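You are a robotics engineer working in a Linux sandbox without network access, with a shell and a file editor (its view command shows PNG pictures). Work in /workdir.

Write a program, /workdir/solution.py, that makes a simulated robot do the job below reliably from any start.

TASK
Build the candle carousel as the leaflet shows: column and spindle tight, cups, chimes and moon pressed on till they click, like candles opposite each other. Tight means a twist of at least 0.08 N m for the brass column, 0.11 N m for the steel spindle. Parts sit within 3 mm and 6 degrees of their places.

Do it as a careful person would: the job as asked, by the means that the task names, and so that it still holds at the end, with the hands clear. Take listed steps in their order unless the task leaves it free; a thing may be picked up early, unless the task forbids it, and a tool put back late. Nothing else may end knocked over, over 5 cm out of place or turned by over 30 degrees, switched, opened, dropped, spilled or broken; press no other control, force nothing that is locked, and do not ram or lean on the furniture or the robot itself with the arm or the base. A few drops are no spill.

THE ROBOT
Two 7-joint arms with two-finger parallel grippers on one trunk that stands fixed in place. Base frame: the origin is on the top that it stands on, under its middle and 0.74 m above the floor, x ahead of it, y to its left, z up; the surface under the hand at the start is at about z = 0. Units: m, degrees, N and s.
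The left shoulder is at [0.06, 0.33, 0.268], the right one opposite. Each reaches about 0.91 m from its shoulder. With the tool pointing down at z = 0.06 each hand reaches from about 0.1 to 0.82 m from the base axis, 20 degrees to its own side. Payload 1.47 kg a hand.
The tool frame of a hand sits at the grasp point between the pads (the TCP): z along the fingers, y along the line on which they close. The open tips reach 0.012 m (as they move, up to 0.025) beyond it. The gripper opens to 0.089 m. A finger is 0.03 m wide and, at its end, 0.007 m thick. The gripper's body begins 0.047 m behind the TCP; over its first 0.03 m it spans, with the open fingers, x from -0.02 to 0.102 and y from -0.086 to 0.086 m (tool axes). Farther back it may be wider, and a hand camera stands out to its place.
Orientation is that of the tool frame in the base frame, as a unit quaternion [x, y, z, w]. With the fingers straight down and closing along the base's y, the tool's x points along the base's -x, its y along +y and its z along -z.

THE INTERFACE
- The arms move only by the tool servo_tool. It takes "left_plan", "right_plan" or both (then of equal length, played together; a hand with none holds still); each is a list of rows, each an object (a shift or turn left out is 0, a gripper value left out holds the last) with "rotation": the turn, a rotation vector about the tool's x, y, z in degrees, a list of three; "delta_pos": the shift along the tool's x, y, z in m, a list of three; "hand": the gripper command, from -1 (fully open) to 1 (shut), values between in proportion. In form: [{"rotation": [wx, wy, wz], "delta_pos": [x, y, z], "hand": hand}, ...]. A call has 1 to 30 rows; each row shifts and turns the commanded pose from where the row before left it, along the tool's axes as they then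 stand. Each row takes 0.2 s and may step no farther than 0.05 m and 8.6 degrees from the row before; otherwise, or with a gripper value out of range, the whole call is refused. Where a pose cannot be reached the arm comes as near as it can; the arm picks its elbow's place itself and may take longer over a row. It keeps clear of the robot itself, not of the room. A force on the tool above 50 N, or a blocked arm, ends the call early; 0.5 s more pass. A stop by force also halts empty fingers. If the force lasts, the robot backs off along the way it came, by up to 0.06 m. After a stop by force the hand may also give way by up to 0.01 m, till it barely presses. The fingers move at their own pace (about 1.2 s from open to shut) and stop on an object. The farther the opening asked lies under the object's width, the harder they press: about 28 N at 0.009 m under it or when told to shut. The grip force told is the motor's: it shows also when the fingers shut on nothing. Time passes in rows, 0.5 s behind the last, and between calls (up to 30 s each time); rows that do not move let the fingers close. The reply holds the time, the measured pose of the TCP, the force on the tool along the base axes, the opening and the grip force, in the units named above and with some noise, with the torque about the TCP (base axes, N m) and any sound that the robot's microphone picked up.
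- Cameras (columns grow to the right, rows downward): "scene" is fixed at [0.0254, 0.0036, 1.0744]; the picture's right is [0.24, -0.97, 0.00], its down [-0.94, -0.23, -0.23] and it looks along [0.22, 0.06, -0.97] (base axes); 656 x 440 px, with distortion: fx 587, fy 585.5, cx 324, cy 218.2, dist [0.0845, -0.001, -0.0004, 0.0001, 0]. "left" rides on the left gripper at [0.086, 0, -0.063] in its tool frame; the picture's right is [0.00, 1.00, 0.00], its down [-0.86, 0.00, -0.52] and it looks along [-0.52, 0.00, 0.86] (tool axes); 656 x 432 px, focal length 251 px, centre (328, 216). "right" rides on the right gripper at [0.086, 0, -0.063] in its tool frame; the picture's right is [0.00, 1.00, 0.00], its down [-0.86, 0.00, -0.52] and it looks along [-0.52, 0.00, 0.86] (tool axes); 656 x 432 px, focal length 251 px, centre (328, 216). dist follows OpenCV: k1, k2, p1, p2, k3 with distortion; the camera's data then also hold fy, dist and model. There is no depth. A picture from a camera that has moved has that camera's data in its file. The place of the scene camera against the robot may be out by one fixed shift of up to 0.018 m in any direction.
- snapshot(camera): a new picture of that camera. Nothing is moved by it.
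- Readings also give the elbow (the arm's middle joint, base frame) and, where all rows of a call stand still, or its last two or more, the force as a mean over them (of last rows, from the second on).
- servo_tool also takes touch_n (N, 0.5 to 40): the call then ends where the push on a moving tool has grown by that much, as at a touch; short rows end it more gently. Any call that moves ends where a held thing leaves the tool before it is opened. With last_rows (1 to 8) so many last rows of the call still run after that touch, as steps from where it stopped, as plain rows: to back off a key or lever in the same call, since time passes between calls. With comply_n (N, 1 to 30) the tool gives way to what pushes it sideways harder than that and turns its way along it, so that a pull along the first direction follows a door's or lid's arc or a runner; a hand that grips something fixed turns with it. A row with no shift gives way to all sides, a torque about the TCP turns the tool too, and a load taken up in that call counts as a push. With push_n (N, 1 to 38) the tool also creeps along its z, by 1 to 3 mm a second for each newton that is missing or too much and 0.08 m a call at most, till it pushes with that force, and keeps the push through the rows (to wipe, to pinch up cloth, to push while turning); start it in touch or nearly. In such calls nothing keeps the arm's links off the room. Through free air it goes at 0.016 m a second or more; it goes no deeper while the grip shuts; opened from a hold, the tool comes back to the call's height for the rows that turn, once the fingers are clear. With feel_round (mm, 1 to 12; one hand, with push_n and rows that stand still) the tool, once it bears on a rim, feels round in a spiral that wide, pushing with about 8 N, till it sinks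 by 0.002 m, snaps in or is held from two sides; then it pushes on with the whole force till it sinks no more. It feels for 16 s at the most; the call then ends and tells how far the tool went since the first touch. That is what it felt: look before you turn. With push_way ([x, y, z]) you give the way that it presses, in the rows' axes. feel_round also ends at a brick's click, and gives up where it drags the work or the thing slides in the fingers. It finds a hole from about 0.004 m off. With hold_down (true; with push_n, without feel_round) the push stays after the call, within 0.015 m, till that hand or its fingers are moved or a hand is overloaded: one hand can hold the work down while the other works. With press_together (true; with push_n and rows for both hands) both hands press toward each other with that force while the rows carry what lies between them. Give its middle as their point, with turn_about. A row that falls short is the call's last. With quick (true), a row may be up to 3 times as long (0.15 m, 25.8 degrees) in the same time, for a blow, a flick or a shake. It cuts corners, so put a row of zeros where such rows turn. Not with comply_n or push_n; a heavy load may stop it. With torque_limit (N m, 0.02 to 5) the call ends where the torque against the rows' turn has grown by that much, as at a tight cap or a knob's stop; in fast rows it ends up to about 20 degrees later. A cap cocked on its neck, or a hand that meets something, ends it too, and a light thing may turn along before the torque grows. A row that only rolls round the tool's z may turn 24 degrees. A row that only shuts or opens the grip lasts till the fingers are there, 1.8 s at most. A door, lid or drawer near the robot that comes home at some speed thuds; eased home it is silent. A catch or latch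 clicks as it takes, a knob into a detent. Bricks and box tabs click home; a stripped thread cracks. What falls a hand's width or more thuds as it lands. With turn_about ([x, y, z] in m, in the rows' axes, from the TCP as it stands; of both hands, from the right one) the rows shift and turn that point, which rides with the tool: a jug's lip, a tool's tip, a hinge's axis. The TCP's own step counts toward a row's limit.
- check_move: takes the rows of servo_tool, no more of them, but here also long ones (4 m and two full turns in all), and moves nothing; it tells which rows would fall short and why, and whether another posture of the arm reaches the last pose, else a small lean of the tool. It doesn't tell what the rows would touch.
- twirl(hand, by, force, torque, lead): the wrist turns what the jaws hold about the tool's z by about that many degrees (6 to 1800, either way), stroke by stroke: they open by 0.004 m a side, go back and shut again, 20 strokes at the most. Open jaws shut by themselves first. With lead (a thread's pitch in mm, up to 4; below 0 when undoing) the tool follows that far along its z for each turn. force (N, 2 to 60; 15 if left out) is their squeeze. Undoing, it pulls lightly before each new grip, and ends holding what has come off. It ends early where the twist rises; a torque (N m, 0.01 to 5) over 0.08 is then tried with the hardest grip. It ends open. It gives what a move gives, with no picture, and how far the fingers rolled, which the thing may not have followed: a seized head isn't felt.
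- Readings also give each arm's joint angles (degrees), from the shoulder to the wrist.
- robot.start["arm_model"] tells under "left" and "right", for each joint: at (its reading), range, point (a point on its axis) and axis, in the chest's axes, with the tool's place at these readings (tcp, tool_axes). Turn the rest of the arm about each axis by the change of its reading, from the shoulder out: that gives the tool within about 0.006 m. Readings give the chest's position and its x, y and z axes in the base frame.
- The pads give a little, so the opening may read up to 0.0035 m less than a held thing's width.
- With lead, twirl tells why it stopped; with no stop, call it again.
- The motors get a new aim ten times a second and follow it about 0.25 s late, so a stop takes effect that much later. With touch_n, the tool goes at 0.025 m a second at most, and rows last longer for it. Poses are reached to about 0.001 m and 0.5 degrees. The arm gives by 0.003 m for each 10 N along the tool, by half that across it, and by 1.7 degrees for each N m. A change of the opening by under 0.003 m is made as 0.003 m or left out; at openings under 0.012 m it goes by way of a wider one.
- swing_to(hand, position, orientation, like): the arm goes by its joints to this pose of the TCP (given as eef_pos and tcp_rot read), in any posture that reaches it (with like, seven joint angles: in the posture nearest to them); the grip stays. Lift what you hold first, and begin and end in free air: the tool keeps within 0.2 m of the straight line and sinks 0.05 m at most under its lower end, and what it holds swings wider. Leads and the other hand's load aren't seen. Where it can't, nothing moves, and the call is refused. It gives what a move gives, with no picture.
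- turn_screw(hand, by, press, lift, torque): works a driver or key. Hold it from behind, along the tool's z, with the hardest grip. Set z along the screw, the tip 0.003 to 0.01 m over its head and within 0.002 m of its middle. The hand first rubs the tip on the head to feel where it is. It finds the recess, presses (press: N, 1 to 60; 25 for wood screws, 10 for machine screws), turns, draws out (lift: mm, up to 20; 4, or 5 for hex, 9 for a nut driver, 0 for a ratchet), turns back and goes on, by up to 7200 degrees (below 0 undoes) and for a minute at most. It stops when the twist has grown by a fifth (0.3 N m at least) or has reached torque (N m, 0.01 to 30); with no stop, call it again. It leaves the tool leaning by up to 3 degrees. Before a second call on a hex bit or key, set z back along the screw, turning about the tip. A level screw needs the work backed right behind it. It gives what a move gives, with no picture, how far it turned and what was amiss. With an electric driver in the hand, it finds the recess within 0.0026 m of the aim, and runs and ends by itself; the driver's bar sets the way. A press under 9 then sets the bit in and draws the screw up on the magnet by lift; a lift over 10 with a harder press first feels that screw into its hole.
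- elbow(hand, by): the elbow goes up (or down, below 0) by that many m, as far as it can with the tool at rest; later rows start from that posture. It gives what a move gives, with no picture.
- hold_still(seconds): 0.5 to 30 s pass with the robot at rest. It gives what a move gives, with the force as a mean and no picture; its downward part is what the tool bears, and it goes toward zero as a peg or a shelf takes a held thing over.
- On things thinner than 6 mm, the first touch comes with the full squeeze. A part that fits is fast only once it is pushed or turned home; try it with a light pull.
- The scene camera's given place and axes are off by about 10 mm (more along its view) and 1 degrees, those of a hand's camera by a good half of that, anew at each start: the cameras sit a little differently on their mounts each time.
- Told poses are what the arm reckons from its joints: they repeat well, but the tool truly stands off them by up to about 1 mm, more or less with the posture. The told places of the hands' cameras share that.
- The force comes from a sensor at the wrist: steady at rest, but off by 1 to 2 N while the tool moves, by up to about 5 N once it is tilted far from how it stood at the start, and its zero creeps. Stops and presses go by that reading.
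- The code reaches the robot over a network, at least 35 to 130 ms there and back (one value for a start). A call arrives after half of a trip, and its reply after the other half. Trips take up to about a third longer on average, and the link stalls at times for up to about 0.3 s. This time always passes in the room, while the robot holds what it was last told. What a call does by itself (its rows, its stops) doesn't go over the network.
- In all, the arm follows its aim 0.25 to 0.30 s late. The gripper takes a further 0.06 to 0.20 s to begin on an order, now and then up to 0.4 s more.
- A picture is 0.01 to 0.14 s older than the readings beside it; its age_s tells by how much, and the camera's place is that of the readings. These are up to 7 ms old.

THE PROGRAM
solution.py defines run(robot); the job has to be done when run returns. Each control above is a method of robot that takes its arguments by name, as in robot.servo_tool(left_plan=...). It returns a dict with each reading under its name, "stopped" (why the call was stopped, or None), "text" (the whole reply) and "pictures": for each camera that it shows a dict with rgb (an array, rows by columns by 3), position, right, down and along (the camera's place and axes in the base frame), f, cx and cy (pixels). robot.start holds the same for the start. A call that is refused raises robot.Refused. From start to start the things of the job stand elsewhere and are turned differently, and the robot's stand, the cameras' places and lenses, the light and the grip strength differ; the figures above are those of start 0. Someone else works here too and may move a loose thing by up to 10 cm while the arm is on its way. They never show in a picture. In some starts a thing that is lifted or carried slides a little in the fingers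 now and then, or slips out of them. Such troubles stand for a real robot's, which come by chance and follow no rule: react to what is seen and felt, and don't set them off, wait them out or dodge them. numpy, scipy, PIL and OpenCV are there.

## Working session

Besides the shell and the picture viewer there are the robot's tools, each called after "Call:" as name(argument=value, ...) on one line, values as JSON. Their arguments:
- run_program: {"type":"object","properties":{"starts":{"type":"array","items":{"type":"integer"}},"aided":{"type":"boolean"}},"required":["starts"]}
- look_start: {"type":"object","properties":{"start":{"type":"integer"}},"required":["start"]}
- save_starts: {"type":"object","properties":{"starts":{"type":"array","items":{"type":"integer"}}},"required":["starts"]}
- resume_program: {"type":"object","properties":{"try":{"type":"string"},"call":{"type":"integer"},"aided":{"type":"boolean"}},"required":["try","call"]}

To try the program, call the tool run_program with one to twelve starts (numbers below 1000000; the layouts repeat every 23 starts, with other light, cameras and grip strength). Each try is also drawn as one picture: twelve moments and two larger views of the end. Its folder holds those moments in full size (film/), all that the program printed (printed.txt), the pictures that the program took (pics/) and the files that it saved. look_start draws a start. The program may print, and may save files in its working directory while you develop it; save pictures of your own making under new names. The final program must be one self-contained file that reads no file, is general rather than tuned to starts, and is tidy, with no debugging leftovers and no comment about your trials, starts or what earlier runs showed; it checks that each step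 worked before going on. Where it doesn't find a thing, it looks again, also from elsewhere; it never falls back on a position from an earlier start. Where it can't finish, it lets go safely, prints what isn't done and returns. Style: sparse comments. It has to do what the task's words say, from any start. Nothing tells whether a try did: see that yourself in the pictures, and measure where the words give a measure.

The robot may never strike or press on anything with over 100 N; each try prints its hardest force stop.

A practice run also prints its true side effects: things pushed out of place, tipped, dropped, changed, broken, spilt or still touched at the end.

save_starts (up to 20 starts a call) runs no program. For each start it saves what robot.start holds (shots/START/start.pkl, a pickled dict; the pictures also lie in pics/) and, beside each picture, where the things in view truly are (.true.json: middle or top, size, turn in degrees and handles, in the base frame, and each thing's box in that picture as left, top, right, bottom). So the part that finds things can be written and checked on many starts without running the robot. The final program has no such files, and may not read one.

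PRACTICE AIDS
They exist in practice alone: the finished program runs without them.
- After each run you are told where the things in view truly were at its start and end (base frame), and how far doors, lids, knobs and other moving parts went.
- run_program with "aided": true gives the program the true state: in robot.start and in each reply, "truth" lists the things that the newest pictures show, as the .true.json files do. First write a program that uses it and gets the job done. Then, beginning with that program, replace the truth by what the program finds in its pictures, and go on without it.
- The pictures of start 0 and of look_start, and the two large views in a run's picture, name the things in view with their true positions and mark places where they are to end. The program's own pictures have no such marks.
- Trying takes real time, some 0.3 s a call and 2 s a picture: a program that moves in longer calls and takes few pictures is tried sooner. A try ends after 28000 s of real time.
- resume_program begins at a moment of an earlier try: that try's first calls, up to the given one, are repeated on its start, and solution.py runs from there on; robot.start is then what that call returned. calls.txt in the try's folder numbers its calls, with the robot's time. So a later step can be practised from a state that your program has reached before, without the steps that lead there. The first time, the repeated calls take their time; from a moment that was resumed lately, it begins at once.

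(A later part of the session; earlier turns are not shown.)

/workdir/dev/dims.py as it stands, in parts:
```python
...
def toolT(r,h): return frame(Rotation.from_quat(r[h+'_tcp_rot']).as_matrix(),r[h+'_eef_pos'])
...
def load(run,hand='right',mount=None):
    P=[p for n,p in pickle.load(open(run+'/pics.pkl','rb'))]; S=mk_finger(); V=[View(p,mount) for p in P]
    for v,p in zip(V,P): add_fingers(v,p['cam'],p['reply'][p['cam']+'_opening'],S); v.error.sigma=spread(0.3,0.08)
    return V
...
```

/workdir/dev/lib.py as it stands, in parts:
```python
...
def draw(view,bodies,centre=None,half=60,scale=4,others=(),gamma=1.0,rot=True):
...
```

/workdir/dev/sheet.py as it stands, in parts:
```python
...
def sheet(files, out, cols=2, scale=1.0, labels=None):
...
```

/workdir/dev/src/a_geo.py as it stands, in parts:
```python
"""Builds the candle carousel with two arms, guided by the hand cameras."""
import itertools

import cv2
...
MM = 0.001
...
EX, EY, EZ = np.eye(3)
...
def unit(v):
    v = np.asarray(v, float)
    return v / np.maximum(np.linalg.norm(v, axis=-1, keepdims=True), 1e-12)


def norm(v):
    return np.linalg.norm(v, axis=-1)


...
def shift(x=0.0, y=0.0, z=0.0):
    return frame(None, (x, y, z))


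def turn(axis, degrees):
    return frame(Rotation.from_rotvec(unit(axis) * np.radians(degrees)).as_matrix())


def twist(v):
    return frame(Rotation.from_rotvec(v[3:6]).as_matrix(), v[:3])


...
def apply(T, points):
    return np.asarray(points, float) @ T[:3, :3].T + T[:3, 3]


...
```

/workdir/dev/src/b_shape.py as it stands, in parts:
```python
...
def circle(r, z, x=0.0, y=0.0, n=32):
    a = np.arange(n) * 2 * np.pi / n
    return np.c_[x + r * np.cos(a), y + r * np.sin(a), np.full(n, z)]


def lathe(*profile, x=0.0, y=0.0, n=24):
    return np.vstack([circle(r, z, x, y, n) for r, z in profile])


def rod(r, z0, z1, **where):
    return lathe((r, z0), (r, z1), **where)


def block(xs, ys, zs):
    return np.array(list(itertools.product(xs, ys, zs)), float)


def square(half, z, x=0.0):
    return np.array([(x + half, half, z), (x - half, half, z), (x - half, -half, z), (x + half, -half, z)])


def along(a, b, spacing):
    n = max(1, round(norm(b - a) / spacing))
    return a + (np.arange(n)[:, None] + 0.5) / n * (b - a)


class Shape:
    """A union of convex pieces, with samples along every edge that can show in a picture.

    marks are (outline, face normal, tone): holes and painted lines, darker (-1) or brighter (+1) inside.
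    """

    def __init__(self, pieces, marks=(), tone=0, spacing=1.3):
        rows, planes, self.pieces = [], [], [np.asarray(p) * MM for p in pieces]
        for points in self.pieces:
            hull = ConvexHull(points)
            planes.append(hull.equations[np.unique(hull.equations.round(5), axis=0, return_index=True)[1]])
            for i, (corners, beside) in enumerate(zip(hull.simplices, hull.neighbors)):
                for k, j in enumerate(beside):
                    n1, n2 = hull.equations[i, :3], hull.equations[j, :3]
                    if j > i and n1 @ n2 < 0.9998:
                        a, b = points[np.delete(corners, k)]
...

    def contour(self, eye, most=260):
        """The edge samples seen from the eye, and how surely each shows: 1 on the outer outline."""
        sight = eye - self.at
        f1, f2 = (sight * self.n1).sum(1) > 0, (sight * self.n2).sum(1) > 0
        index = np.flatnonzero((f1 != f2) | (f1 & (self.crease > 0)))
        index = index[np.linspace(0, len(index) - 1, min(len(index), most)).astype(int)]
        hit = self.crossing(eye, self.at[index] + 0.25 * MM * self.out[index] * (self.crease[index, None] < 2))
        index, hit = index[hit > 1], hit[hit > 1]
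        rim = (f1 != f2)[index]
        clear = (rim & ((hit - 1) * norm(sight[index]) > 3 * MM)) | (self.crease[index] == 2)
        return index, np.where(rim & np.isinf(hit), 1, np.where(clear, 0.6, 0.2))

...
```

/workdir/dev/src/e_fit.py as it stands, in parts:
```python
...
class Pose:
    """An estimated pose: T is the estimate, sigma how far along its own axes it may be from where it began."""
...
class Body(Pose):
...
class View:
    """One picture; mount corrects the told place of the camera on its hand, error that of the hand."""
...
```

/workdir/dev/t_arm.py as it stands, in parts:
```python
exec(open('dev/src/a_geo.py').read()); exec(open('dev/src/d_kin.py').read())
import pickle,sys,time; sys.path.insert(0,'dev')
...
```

View /workdir/start0/pics/000_scene.png

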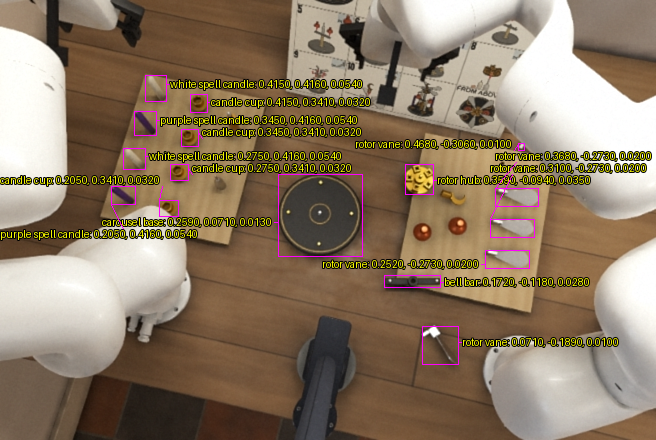

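```bash
cd /workdir && cat dev/t2.py dev/t3.py; cat shots/0/pics/*scene.true.json | head -c 3500; ls shots/0/pics dev/v; cat runs/006_start0/calls.txt | head -20
```

```text
exec(open('/workdir/dev/dims.py').read())
P=[p for n,p in pickle.load(open('runs/005_start0/pics.pkl','rb'))]
P6=[p for n,p in pickle.load(open('runs/006_start0/pics.pkl','rb'))]
m=Pose(twist(np.r_[-0.005,-0.0033,-0.009,np.radians([-0.075,0.551,0])]),spread(5,0.05))
V=[View(p,m) for p in P]; W=[View(p,m) for p in P6[6:12]]
S=mk_finger()
for v,p in zip(V+W,P+P6[6:12]): add_fingers(v,'right',p['reply']['right_opening'],S)
FV=W[:5]+[V[i] for i in (17,22,32,37)]
fit([(v,f) for v in FV for f in v.fingers]); print(untwist(m.T)*1000)
fp=fitdims(mk_finger,dict(w=15.5,t=5.5,tip=0,c=1.5,bw=10,bt=12.5,bz=10,face=0),[(f,[v]) for v in FV for f in v.fingers]); print(untwist(m.T)*1000)
m.sigma=None
for v in V: v.error.sigma=spread(0.4,0.1)
b=Body(mk_base(),upright((0.259,0.071,0),-34),spread((5,5,3),(0.1,0.1,50)))
def mk_base(R=78,H=14,ch=3,cz=4,pr_=58,pinr=3,pinh=9,sr=3,sh=11,g1=72,g2=69.5,g3=20,g4=18,z0=2):
    pins=[rod(pinr,H-1,H+pinh,x=pr_*np.cos(a),y=pr_*np.sin(a),n=12) for a in np.radians([45,135,225,315])]
    return Shape([lathe((R,z0),(R,H-cz),(R-ch,H),n=96),rod(sr,H-1,H+sh,n=12)]+pins,[(circle(r,H,n=64),EZ,t) for r,t in ((g1,1),(g2,-1),(g3,1),(g4,-1))],tone=0,spacing=2)
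import inspect
par={k:v.default for k,v in inspect.signature(mk_base).parameters.items()}
b.shape=mk_base(); BV=[V[i] for i in (37,38,39,40,41,12,14,24,25,29,30)]
fit([(v,b) for v in BV]); 
par=fitdims(mk_base,par,[(b,BV)],fixed=('H',),prior=2); print(pr(b.T))
print(np.array([untwist(v.error.T) for v in BV])*1000)
sheet([draw(V[i],[b],half=(170,120),scale=2.5) for i in (38,39)]+[draw(W[i],W[i].fingers,centre=(328,330),half=(170,90),scale=2.5,gamma=0.6) for i in (0,3)],'dev/v/a.png')
exec(open('/workdir/dev/dims.py').read())
m=Pose(twist(np.r_[-4.09,-2.4,-8.64,0.42,8.84,-1.61]*MM)); V=load('runs/005_start0',mount=m)
B=board(150,440,-320,-92)
ims=[]
def go(mk,T,sig,vs,fixed=(),show=None,V=V,half=(55,50),**kw):
    par={**defaults(mk),**kw}; b=Body(mk(**par),T,sig); vv=[V[i] for i in vs]
    fit([(v,b) for v in vv],[B],reaches=(4,3,2)); par=fitdims(mk,par,[(b,vv)],fixed=fixed,prior=1.5,others=[B],reaches=(3,2,2,1.5,1.5)); print('   ',mk.__name__,pr(b.T))
    ims.extend(draw(V[i],[b],half=half,scale=4,others=[B]) for i in show)
go(mk_hub,upright((0.3584,-0.0948,0.018),-45),spread((2,2,0.1),(0.3,0.3,10)),(12,13,14,15,16,19,20,25),show=(12,13,14,16),d0=3,d=5,sh=19,br=9,nr=8.5)
sheet(ims,'dev/v/a.png',cols=4)
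# room: post, walls, boards, leaflet from scene pictures
def sray(p,u,v):
    K=np.array([[p['f'],0,p['cx']],[0,p['fy'],p['cy']],[0,0,1]]); x,y=cv2.undistortPoints(np.array([[[u,v]]],float),K,p['dist'])[0,0]
    return p['position'],unit(p['along']+x*p['right']+y*p['down'])
S={i:pickle.load(open(f'shots/{i}/start.pkl','rb'))['pictures']['scene'] for i in range(23)}
def gr(i,u,v,z=0): o,r=sray(S[i],u,v); return (o+r*(z-o[2])/r[2])*1000
def pl(i,u,v): o,r=sray(S[i],u,v); return (o-r*o[1]/r[1])*1000
print('corner',gr(19,197,117),gr(20,1640-1312,140),gr(21,335,492-440),gr(22,1003-656,620-440),gr(13,991-656,192),gr(14,1563-1312,160),gr(15,320,527-440))
print('boards',gr(0,144,74,.018),gr(0,266,99,.018),gr(0,229,243,.018),gr(0,101,217,.018),gr(0,425,134,.018),gr(0,397,290,.018),gr(0,531,311,.018))
print('boards3',gr(3,156,570-440,.018),gr(3,279,579-440,.018),gr(3,254,729-440,.018),gr(3,120,715-440,.018),gr(3,430,603-440,.018),gr(3,563,609-440,.018),gr(3,568,767-440,.018),gr(3,425,752-440,.018))
print('post',pl(13,150,215),pl(13,20,220),pl(13,70,280),pl(13,137,280),pl(13,100,205),pl(13,38,0),pl(13,14,0),pl(13,100,255))
print('cloth',gr(19,500,245),gr(19,525,236),gr(19,560,260),gr(11,545,213),gr(11,520,240),gr(17,574,165),gr(17,600,112),gr(1,530,60),gr(1,560,110),gr(12,507,55),gr(6,617,360),gr(8,605,390))
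{"time_s": 0.0, "things": [{"name": "carousel base", "centre": [0.259, 0.071, 0.013], "size": [0.156, 0.156, 0.025], "yaw": -34.0, "tilt": 0, "foot_top_z": [0.0, 0.025], "box": [278, 174, 362, 256]}, {"name": "purple spell candle", "centre": [0.205, 0.416, 0.054], "size": [0.013, 0.013, 0.1], "yaw": -90.0, "tilt": 0, "foot_top_z": [0.004, 0.104], "box": [111, 186, 135, 204]}, {"name": "white spell candle", "centre": [0.275, 0.416, 0.054], "size": [0.013, 0.013, 0.1], "yaw": -90.0, "tilt": 0, "foot_top_z": [0.004, 0.104], "box": [123, 148, 145, 169]}, {"name": "purple spell candle", "centre": [0.345, 0.416, 0.054], "size": [0.013, 0.013, 0.1], "yaw": -90.0, "tilt": 0, "foot_top_z": [0.004, 0.104], "box": [134, 111, 156, 135]}, {"name": "white spell candle", "centre": [0.415, 0.416, 0.054], "size": [0.013, 0.013, 0.1], "yaw": -90.0, "tilt": 0, "foot_top_z": [0.004, 0.104], "box": [145, 75, 166, 101]}, {"name": "bell bar", "centre": [0.172, -0.118, 0.028], "size": [0.098, 0.017, 0.019], "yaw": 103.0, "tilt": 0, "foot_top_z": [0.018, 0.037], "box": [384, 275, 440, 287]}, {"name": "rotor hub", "centre": [0.359, -0.094, 0.035], "size": [0.053, 0.05, 0.034], "yaw": -27.0, "tilt": 0, "foot_top_z": [0.018, 0.052], "box": [405, 164, 433, 194]}, {"name": "rotor vane", "centre": [0.071, -0.189, 0.01], "size": [0.074, 0.028, 0.029], "yaw": -135.0, "tilt": 90, "foot_top_z": [-0.011, 0.031], "box": [422, 326, 458, 364]}, {"name": "rotor vane", "centre": [0.252, -0.273, 0.02], "size": [0.074, 0.028, 0.029], "yaw": -90.0, "tilt": 3, "foot_top_z": [0.004, 0.036], "box": [485, 250, 529, 268]}, {"name": "rotor vane", "centre": [0.31, -0.273, 0.02], "size": [0.074, 0.028, 0.029], "yaw": -90.0, "tilt": 3, "foot_top_z": [0.004, 0.036], "box": [490, 219, 534, 237]}, {"name": "rotor vane", "centre":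 [0.368, -0.273, 0.02], "size": [0.074, 0.028, 0.029], "yaw": -90.0, "tilt": 3, "foot_top_z": [0.004, 0.036], "box": [495, 188, 538, 206]}, {"name": "rotor vane", "centre": [0.468, -0.306, 0.01], "size": [0.074, 0.028, 0.029], "yaw": -113.0, "tilt": 90, "foot_top_z": [-0.011, 0.031], "box": [518, 143, 524, 150]}, {"name": "candle cup", "centre": [0.205, 0.341, 0.032], "size": [0.032, 0.032, 0.028], "yaw": -90.0, "tilt": 0, "foot_top_z": [0.018, 0.046], "box": [159, 200, 178, 216]}, {"name": "candle cup", "centre": [0.275, 0.341, 0.032], "size": [0.032, 0.032, 0.028], "yaw": -90.0, "tilt": 0, "foot_top_z": [0.018, 0.046], "box": [170, 164, 188, 180]}, {"name": "candle cup", "centre": [0.345, 0.341, 0.032], "size": [0.032, 0.032, 0.028], "yaw": -90.0, "tilt": 0, "foot_top_z": [0.018, 0.046], "box": [181, 129, 198, 146]}, {"name": "candle cup", "centre": [0.415, 0.341, 0.032], "size": [0.032, 0.032, 0.028], "yaw": -90.0, "tilt": 0, "foot_top_z": [0.018, 0.046], "box": [190, 94, 207, 112]}]}dev/v:
a.png
b.png
sc0.png
sc12.png
sc18.png
sc6.png

shots/0/pics:
000_left.json
000_left.png
000_left.true.json
000_right.json
000_right.png
000_right.true.json
000_scene.json
000_scene.png
000_scene.true.json
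1 1.8 s swing_to
2 2.7 s servo_tool
3 3.5 s servo_tool
4 4.3 s servo_tool
5 5.1 s servo_tool
6 6.0 s servo_tool
7 6.8 s servo_tool
8 7.6 s servo_tool
9 8.4 s servo_tool
10 9.5 s hold_still
11 10.6 s hold_still
12 11.7 s hold_still
13 12.8 s hold_still
14 13.8 s swing_to
15 14.6 s servo_tool
16 16.8 s swing_to
17 16.9 s snapshot
18 17.8 s swing_to
19 20.0 s servo_tool
20 20.8 s swing_to
```

```bash
cd /workdir && cat > /tmp/a.py <<'E'
exec(open('/workdir/dev/dims.py').read())
P=[p for n,p in pickle.load(open('runs/005_start0/pics.pkl','rb'))]
ims=[cv2.rotate(P[i]['rgb'][:,:,::-1].copy(),cv2.ROTATE_180) for i in (0,3,6,9)]
sheet(ims,'dev/v/a.png',cols=2,scale=1.3)
ims=[cv2.rotate(P[i]['rgb'][:,:,::-1].copy(),cv2.ROTATE_180) for i in (13,18,23,28,33,38)]
sheet(ims,'dev/v/b.png',cols=2,scale=1.2)
E
python3 /tmp/a.py
```

```text
(no output)
```

View /workdir/dev/v/a.png

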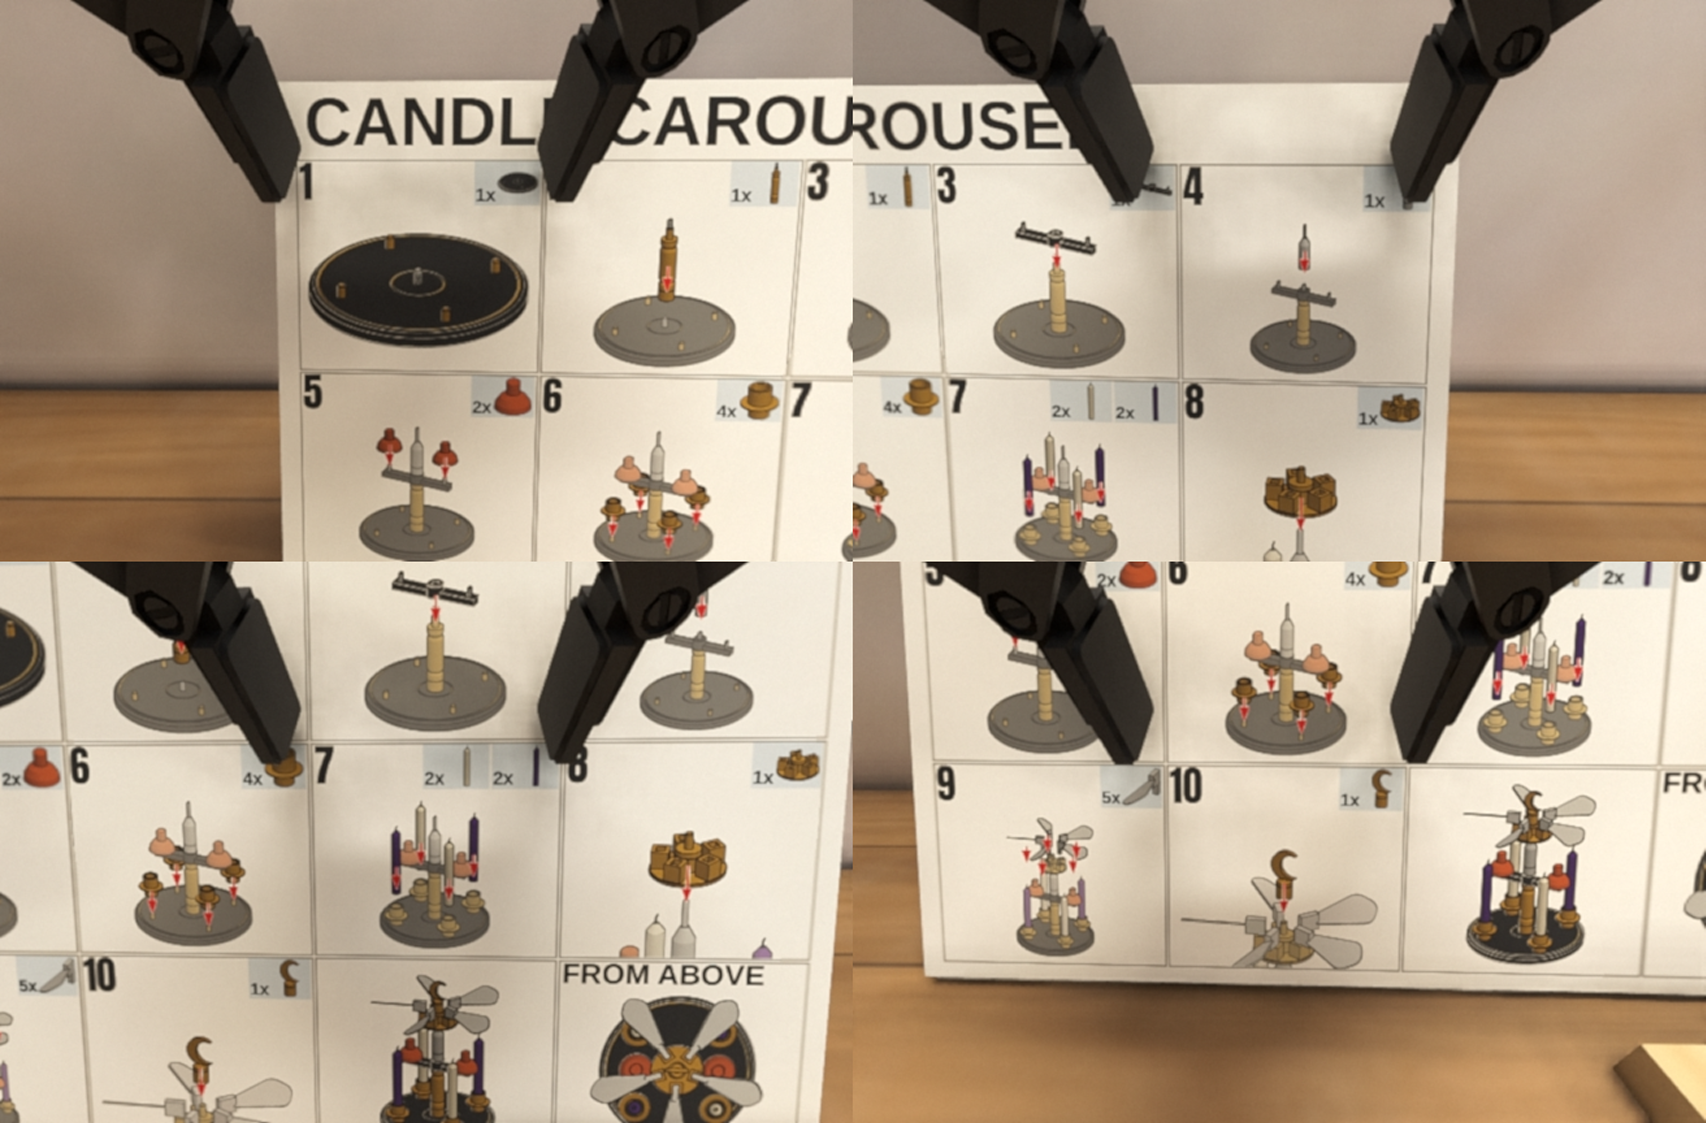

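View /workdir/dev/v/b.png

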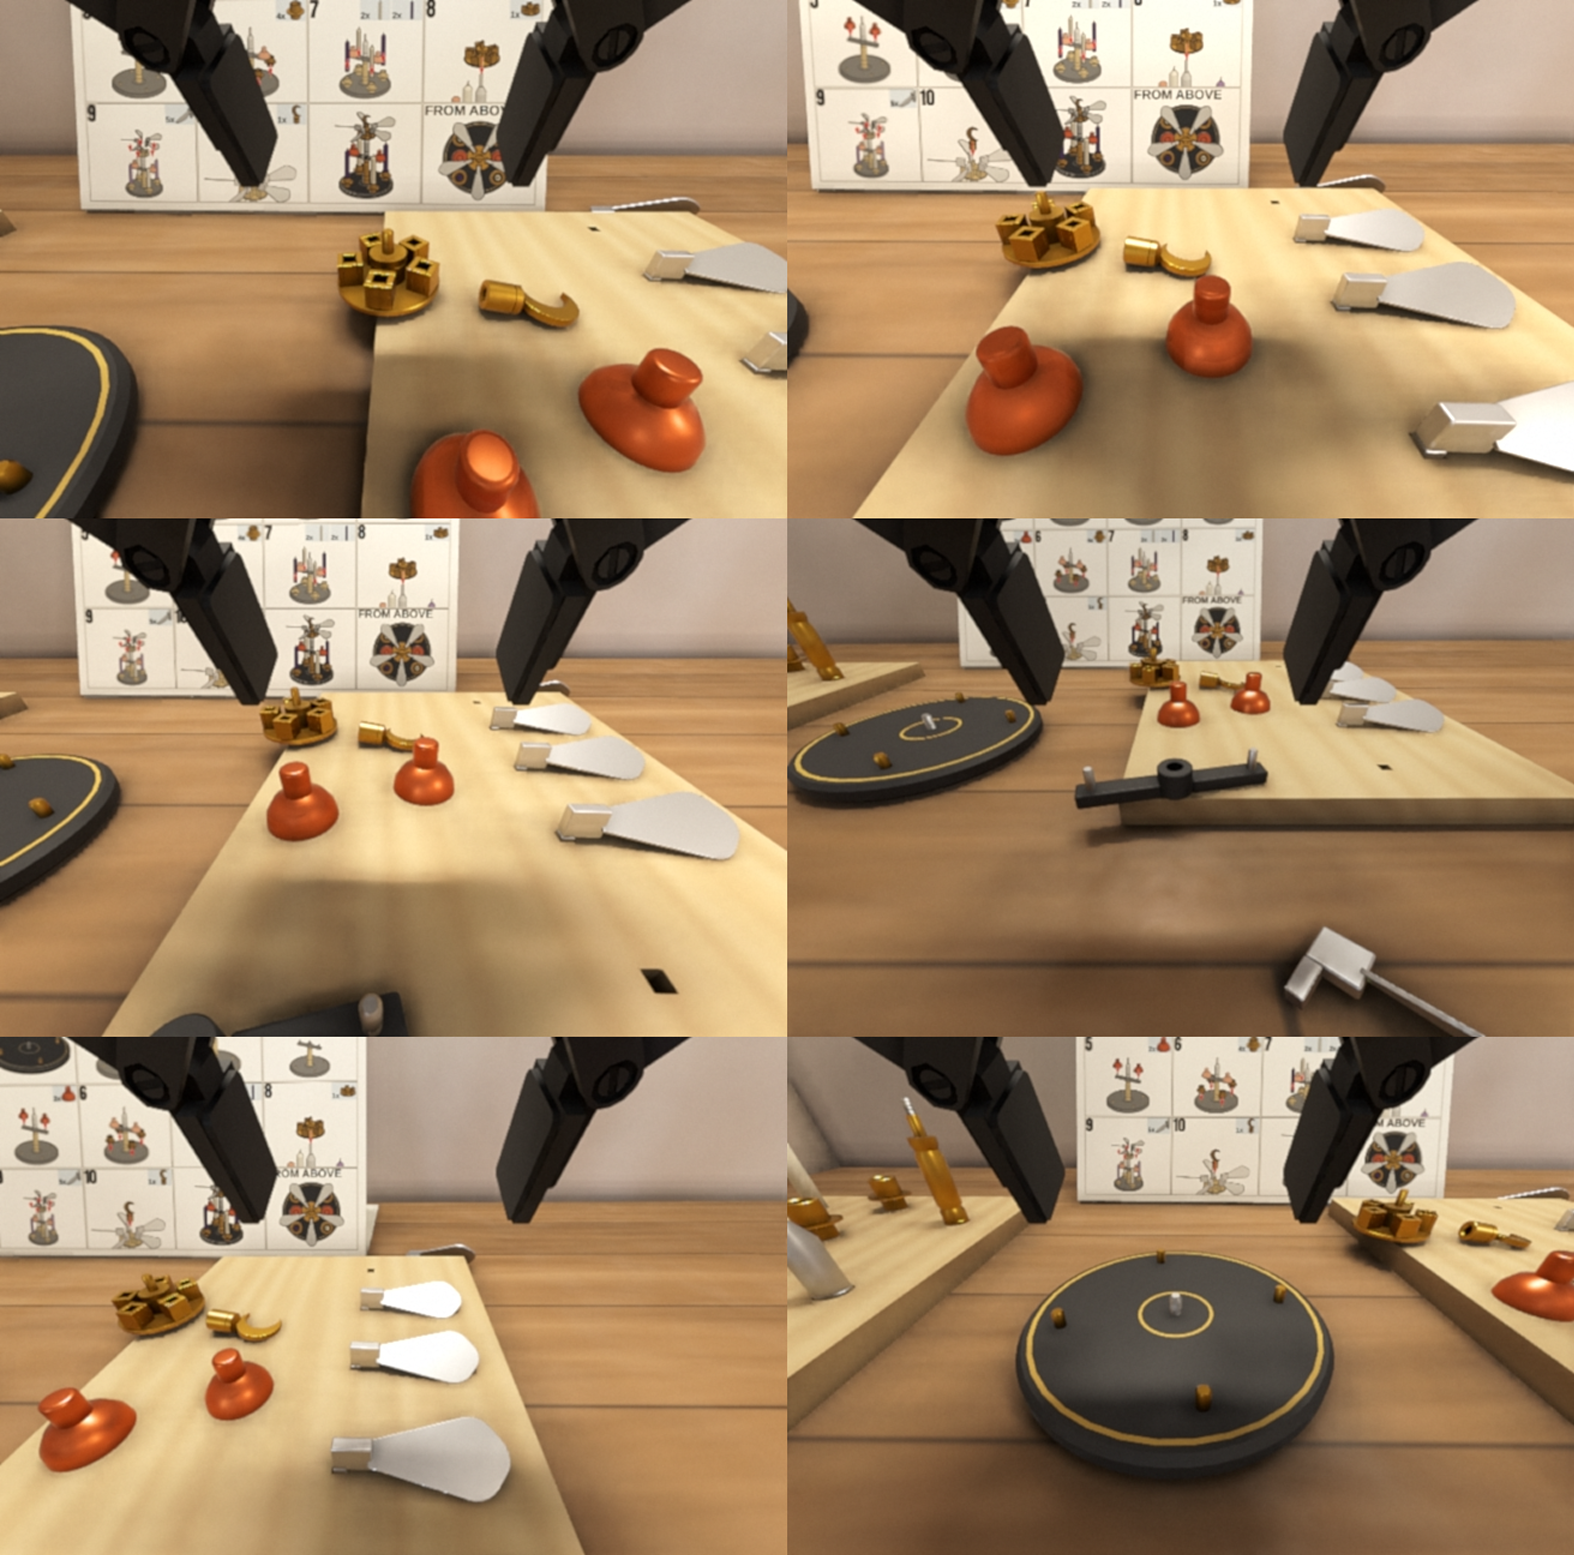

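```bash
cd /workdir && python3 - <<'E'
s=open('dev/src/b_shape.py').read()
old=s[s.index('class Shape:'):s.index('        rows, planes, self.pieces')]
s=s[:s.index('class Shape:')]+'''class Solid:
    """A union of convex pieces, each given by its corners."""

    def __init__(self, pieces, spacing=5.0):
        self.pieces = [np.asarray(p) * MM for p in pieces]
        self.hulls = [ConvexHull(p) for p in self.pieces]
        planes = [h.equations[np.unique(h.equations.round(5), axis=0, return_index=True)[1]] for h in self.hulls]
        self.planes, self.first = np.vstack(planes), np.cumsum([0] + [len(p) for p in planes[:-1]])
        self.corners = np.vstack(self.pieces)
        self.middle = (self.corners.min(0) + self.corners.max(0)) / 2
        self.radius = norm(self.corners - self.middle).max()
        skin = np.vstack([self.corners] + [along(a, b, spacing * MM) for a, b, *_ in self.ridges()])
        self.skin = skin[np.unique(np.floor(skin / (spacing * MM)), axis=0, return_index=True)[1]]

    def ridges(self):
        """Ends of each edge, the normals of its two faces, and its piece."""
        for number, (points, hull) in enumerate(zip(self.pieces, self.hulls)):
            for i, (corners, beside) in enumerate(zip(hull.simplices, hull.neighbors)):
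                for k, j in enumerate(beside):
                    n1, n2 = hull.equations[i, :3], hull.equations[j, :3]
                    if j > i and n1 @ n2 < 0.9998:
                        yield points[corners[k - 1]], points[corners[k - 2]], n1, n2, number

    def depth(self, points):
        """How far each point is outside of each piece."""
        return np.maximum.reduceat(points @ self.planes[:, :3].T + self.planes[:, 3], self.first, -1)

    def crossing(self, eye, points):
        """Where the lines from the eye (0) through the points (1) enter the solid; inf where they miss."""
        slope = ((points - eye) @ self.planes[:, :3].T).astype(np.float32)
        room = -(self.planes[:, :3] @ eye + self.planes[:, 3] + 0.1 * MM).astype(np.float32)
        t = room / np.where(np.abs(slope) < 1e-9, np.float32(1e-9), slope)
        enter = np.maximum.reduceat(np.where(slope < 0, t, 0), self.first, 1)
        leave = np.minimum.reduceat(np.where(slope < 0, np.inf, t), self.first, 1)
        return np.where(enter < leave, enter, np.inf).min(1)


class Shape(Solid):
    """A solid with samples along every edge that can show in a picture.

    marks are (outline, face normal, tone): holes and painted lines, darker (-1) or brighter (+1) inside.
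    """

    def __init__(self, pieces, marks=(), tone=0, spacing=1.3):
        super().__init__(pieces, 2.5 * spacing)
        rows = []
        for a, b, n1, n2, number in self.ridges():
            rest = unit(b - a), n1, n2, unit(n1 + n2), (n1 @ n2 < 0.5, tone, number)
            rows += [(p, *rest) for p in along(a, b, spacing * MM)]
        for outline, normal, mark_tone in marks:
            outline, normal = np.asarray(outline) * MM, np.asarray(normal, float)
            for a, b in zip(outline, np.roll(outline, -1, 0)):
                out = unit(np.cross(b - a, normal))
                out *= np.sign(out @ (a - outline.mean(0)))
                rows += [(p, unit(b - a), normal, normal, out, (2, mark_tone, -1)) for p in along(a, b, spacing * MM)]
        rows = np.array(rows)
        mine = np.arange(len(pieces)) == rows[:, 5, 2:3]
        ways = rows[:, 4], rows[:, 2] - 0.9 * rows[:, 3], rows[:, 3] - 0.9 * rows[:, 2]
        buried = np.any([np.where(mine, 1, self.depth(rows[:, 0] + 0.15 * MM * w)).min(1) < 0 for w in ways], 0)
        rows = rows[np.where(rows[:, 5, 0] == 2, self.depth(rows[:, 0]).min(1) > -0.2 * MM, ~buried)]
        self.at, self.tangent, self.n1, self.n2, self.out = rows[:, :5].transpose(1, 0, 2).copy()
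        self.crease, self.tone = rows[:, 5, 0], rows[:, 5, 1]

'''+s[s.index('    def contour(self, eye'):]
open('dev/src/b_shape.py','w').write(s)
s=open('dev/src/a_geo.py').read().replace('import itertools\n','import functools\nimport itertools\n')
open('dev/src/a_geo.py','w').write(s)
E
cat > dev/src/c_parts.py <<'E'


# ---------------------------------------------------------------- the parts and the gripper (sizes in mm)

def base_shape():
    pins = [rod(2.6, 12, 21.6, x=58 * np.cos(a), y=58 * np.sin(a), n=12) for a in np.radians([45, 135, 225, 315])]
    rings = [(circle(r, 13, n=64), EZ, tone) for r, tone in ((72.3, 1), (70, -1), (19.8, 1), (17.5, -1))]
    return Shape([lathe((77.8, 1.5), (77.8, 8.6), (72.5, 13), n=96), rod(2.9, 12, 23.5, n=12), *pins], rings, spacing=2)


def bar_shape():
    pins = [rod(2.4, 6, 17.7, x=x, n=10) for x in (-41, 41)]
    bore = [(circle(4, 13.5, n=16), EZ, 0), (circle(4, 0, n=16), -EZ, 0)]
    return Shape([block((-48.3, 48.3), (-5.6, 5.6), (0, 6.7)), rod(8.8, 0, 13.5), *pins], bore)


def hub_shape():
    turns = [turn(EZ, 72 * k) for k in range(5)]
    sockets = [apply(T, block((12.9, 24.9), (-6, 6), (5, 18.8))) for T in turns]
    mouths = [(apply(T, square(3.06, 18.8, 18.9)), EZ, 0) for T in turns]
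    return Shape([rod(26.1, 3.7, 6.4, n=48), rod(9.2, 0, 21.2), rod(2.9, 20, 32.5, n=12), *sockets], mouths)


def vane_shape():
    outline = ((12.5, 5.2), (52, 15), (60, 15.3), (67, 9.2), (71.1, 3))
    blade = [(x, side * half, z) for x, half in outline for side in (-1, 1) for z in (-0.6, 0.6)]
    return Shape([block((-2.8, 2.8), (-2.8, 2.8), (-14, 1)), block((-2.1, 14.1), (-2.9, 2.9), (0, 14)),
                  apply(shift(0, 0, 7.5) @ turn(EX, 24.7), blade)])


def moon_shape():
    outer, inner = np.radians(np.linspace(52, 310, 13)), np.radians(np.linspace(76.5, 285.5, 13))
    outer = np.c_[2.2 + 13.8 * np.cos(outer), 30.9 + 13.8 * np.sin(outer)]
    inner = np.c_[8.1 + 11.1 * np.cos(inner), 31 + 11.1 * np.sin(inner)]
    crescent = [[(x, y, z) for x, z in (*outer[k:k + 2], *inner[k:k + 2]) for y in (-1.73, 1.73)] for k in range(12)]
    return Shape([rod(6.83, 0, 15.6), *crescent], [(circle(3, 0, n=12), -EZ, 0)])


@functools.cache
def shape_of(kind):
    return {
        "base": base_shape, "bar": bar_shape, "hub": hub_shape, "vane": vane_shape, "moon": moon_shape,
        "column": lambda: Shape([rod(8.6, 0, 75), rod(3.8, 74, 87, n=16), lathe((2.8, 86), (2.8, 98), (1.8, 99), n=16)]),
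        "spindle": lambda: Shape([lathe((8, 0), (8, 39.6), (1.9, 52)), rod(1.9, 51, 71, n=12)]),
        "chime": lambda: Shape([lathe((16.6, 0), (16.6, 1), (15.8, 5), (12.9, 10.5), (6.85, 15.9), n=32),
                                lathe((6.15, 14), (6.15, 26.7), (5.15, 27.7))]),
        "cup": lambda: Shape([rod(8.5, 0, 12), rod(15.75, 11, 12.8, n=32), rod(9.9, 12, 27.3)],
                             [(circle(6.5, 27.3, n=24), EZ, 0)]),
        "candle": lambda: Shape([lathe((6.4, 0), (6.4, 93.7), (2.3, 99.3))], spacing=1.6),
        "finger": lambda: Shape([np.vstack([block((-15.1, 15.1), (0.15, 7), (-37, -1.3)),
                                            block((-13.9, 13.9), (0.15, 7), (-0.1,))]),
                                 block((-7.4, 7.4), (6, 13.7), (-37, -10.5))], tone=-1),
    }[kind]()


def knuckle_angle(opening):
    return np.arccos((opening / 2 - 0.009) / 0.055) - np.arctan2(42.04, 35.46)


def tip_of(opening):
    """How far the finger tips reach beyond the TCP."""
    a = knuckle_angle(opening)
    return 0.012 + 0.03546 * np.sin(a) + 0.04204 * (np.cos(a) - 1)


@functools.cache
def gripper_shape(millimetres):
    """Two pads, two backings, then the links and the body."""
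    h, tip = millimetres / 2, tip_of(millimetres * MM) / MM
    knee = apply(turn(EX, np.degrees(knuckle_angle(millimetres * MM))), (0, 45, 18))[1:] + (35, -91)

    def link(half, r, *joints):
        return np.vstack([circle(r, x, y, z, n=8)[:, [2, 0, 1]] for y, z in joints for x in (-half, half)])

    finger = [block((-15.2, 15.2), (h, h + 7), (tip - 40, tip)), block((-7.5, 7.5), (h + 6, h + 14), (tip - 42, tip - 10)),
              link(15, 8, (20, -76), (h + 11, tip - 46)), link(9, 9, (h + 11, tip - 46), (h + 26, tip - 61)),
              link(9, 9, (35, -91), knee, (h + 26, tip - 61))]
    body = [np.vstack([block((-22, 22), (-30, 30), (-47,)), block((-24, 24), (-53, 53), (-80,)),
                       lathe((38, -100), (38, -150), n=12), block((-24, 24), (-53, 53), (-120,))]),
            block((-58, -30), (-18, 18), (-128, -83)), block((76, 108), (-16, 16), (-104, -68)),
            np.vstack([block((30,), (-14, 14), (-132, -112)), block((95,), (-14, 14), (-108, -88))])]
    return Solid([p * (1, side, 1) for p in finger for side in (1, -1)] + body)
E
cat > /tmp/a.py <<'E'
exec(open('/workdir/dev/dims.py').read())
t=time.time()
for k in 'base bar hub vane moon column spindle chime cup candle finger'.split(): s=shape_of(k); print(k,len(s.at),len(s.skin),len(s.planes),round(time.time()-t,2))
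g=gripper_shape(88); print(len(g.skin),len(g.planes),round(time.time()-t,2))
P=[p for n,p in pickle.load(open('runs/006_start0/pics.pkl','rb'))]
m=Pose(twist(np.r_[6.25,-0.44,4.59,6.4,7.9,2.3]*MM)); ims=[]
for p in P[:6]:
    v=View(p,m); o=p['reply']['right_opening']; G=Shape([x/MM for x in gripper_shape(round(o*1000)).pieces],spacing=2)
    b=Body(G,toolT(p['reply'],'right')); ims.append(draw(v,[b],half=(150,130),scale=2.1,gamma=0.6))
sheet(ims,'dev/v/a.png',cols=3)
E
python3 /tmp/a.py
```

```text
base 2328 416 264 0.14
bar 790 266 56 0.17
hub 1416 398 120 0.24
vane 383 119 24 0.25
moon 538 158 98 0.28
column 1824 556 78 0.32
spindle 1260 312 64 0.34
chime 1120 212 180 0.39
cup 736 236 86 0.42
candle 1584 296 50 0.44
finger 301 140 14 0.45
1299 146 0.47
```

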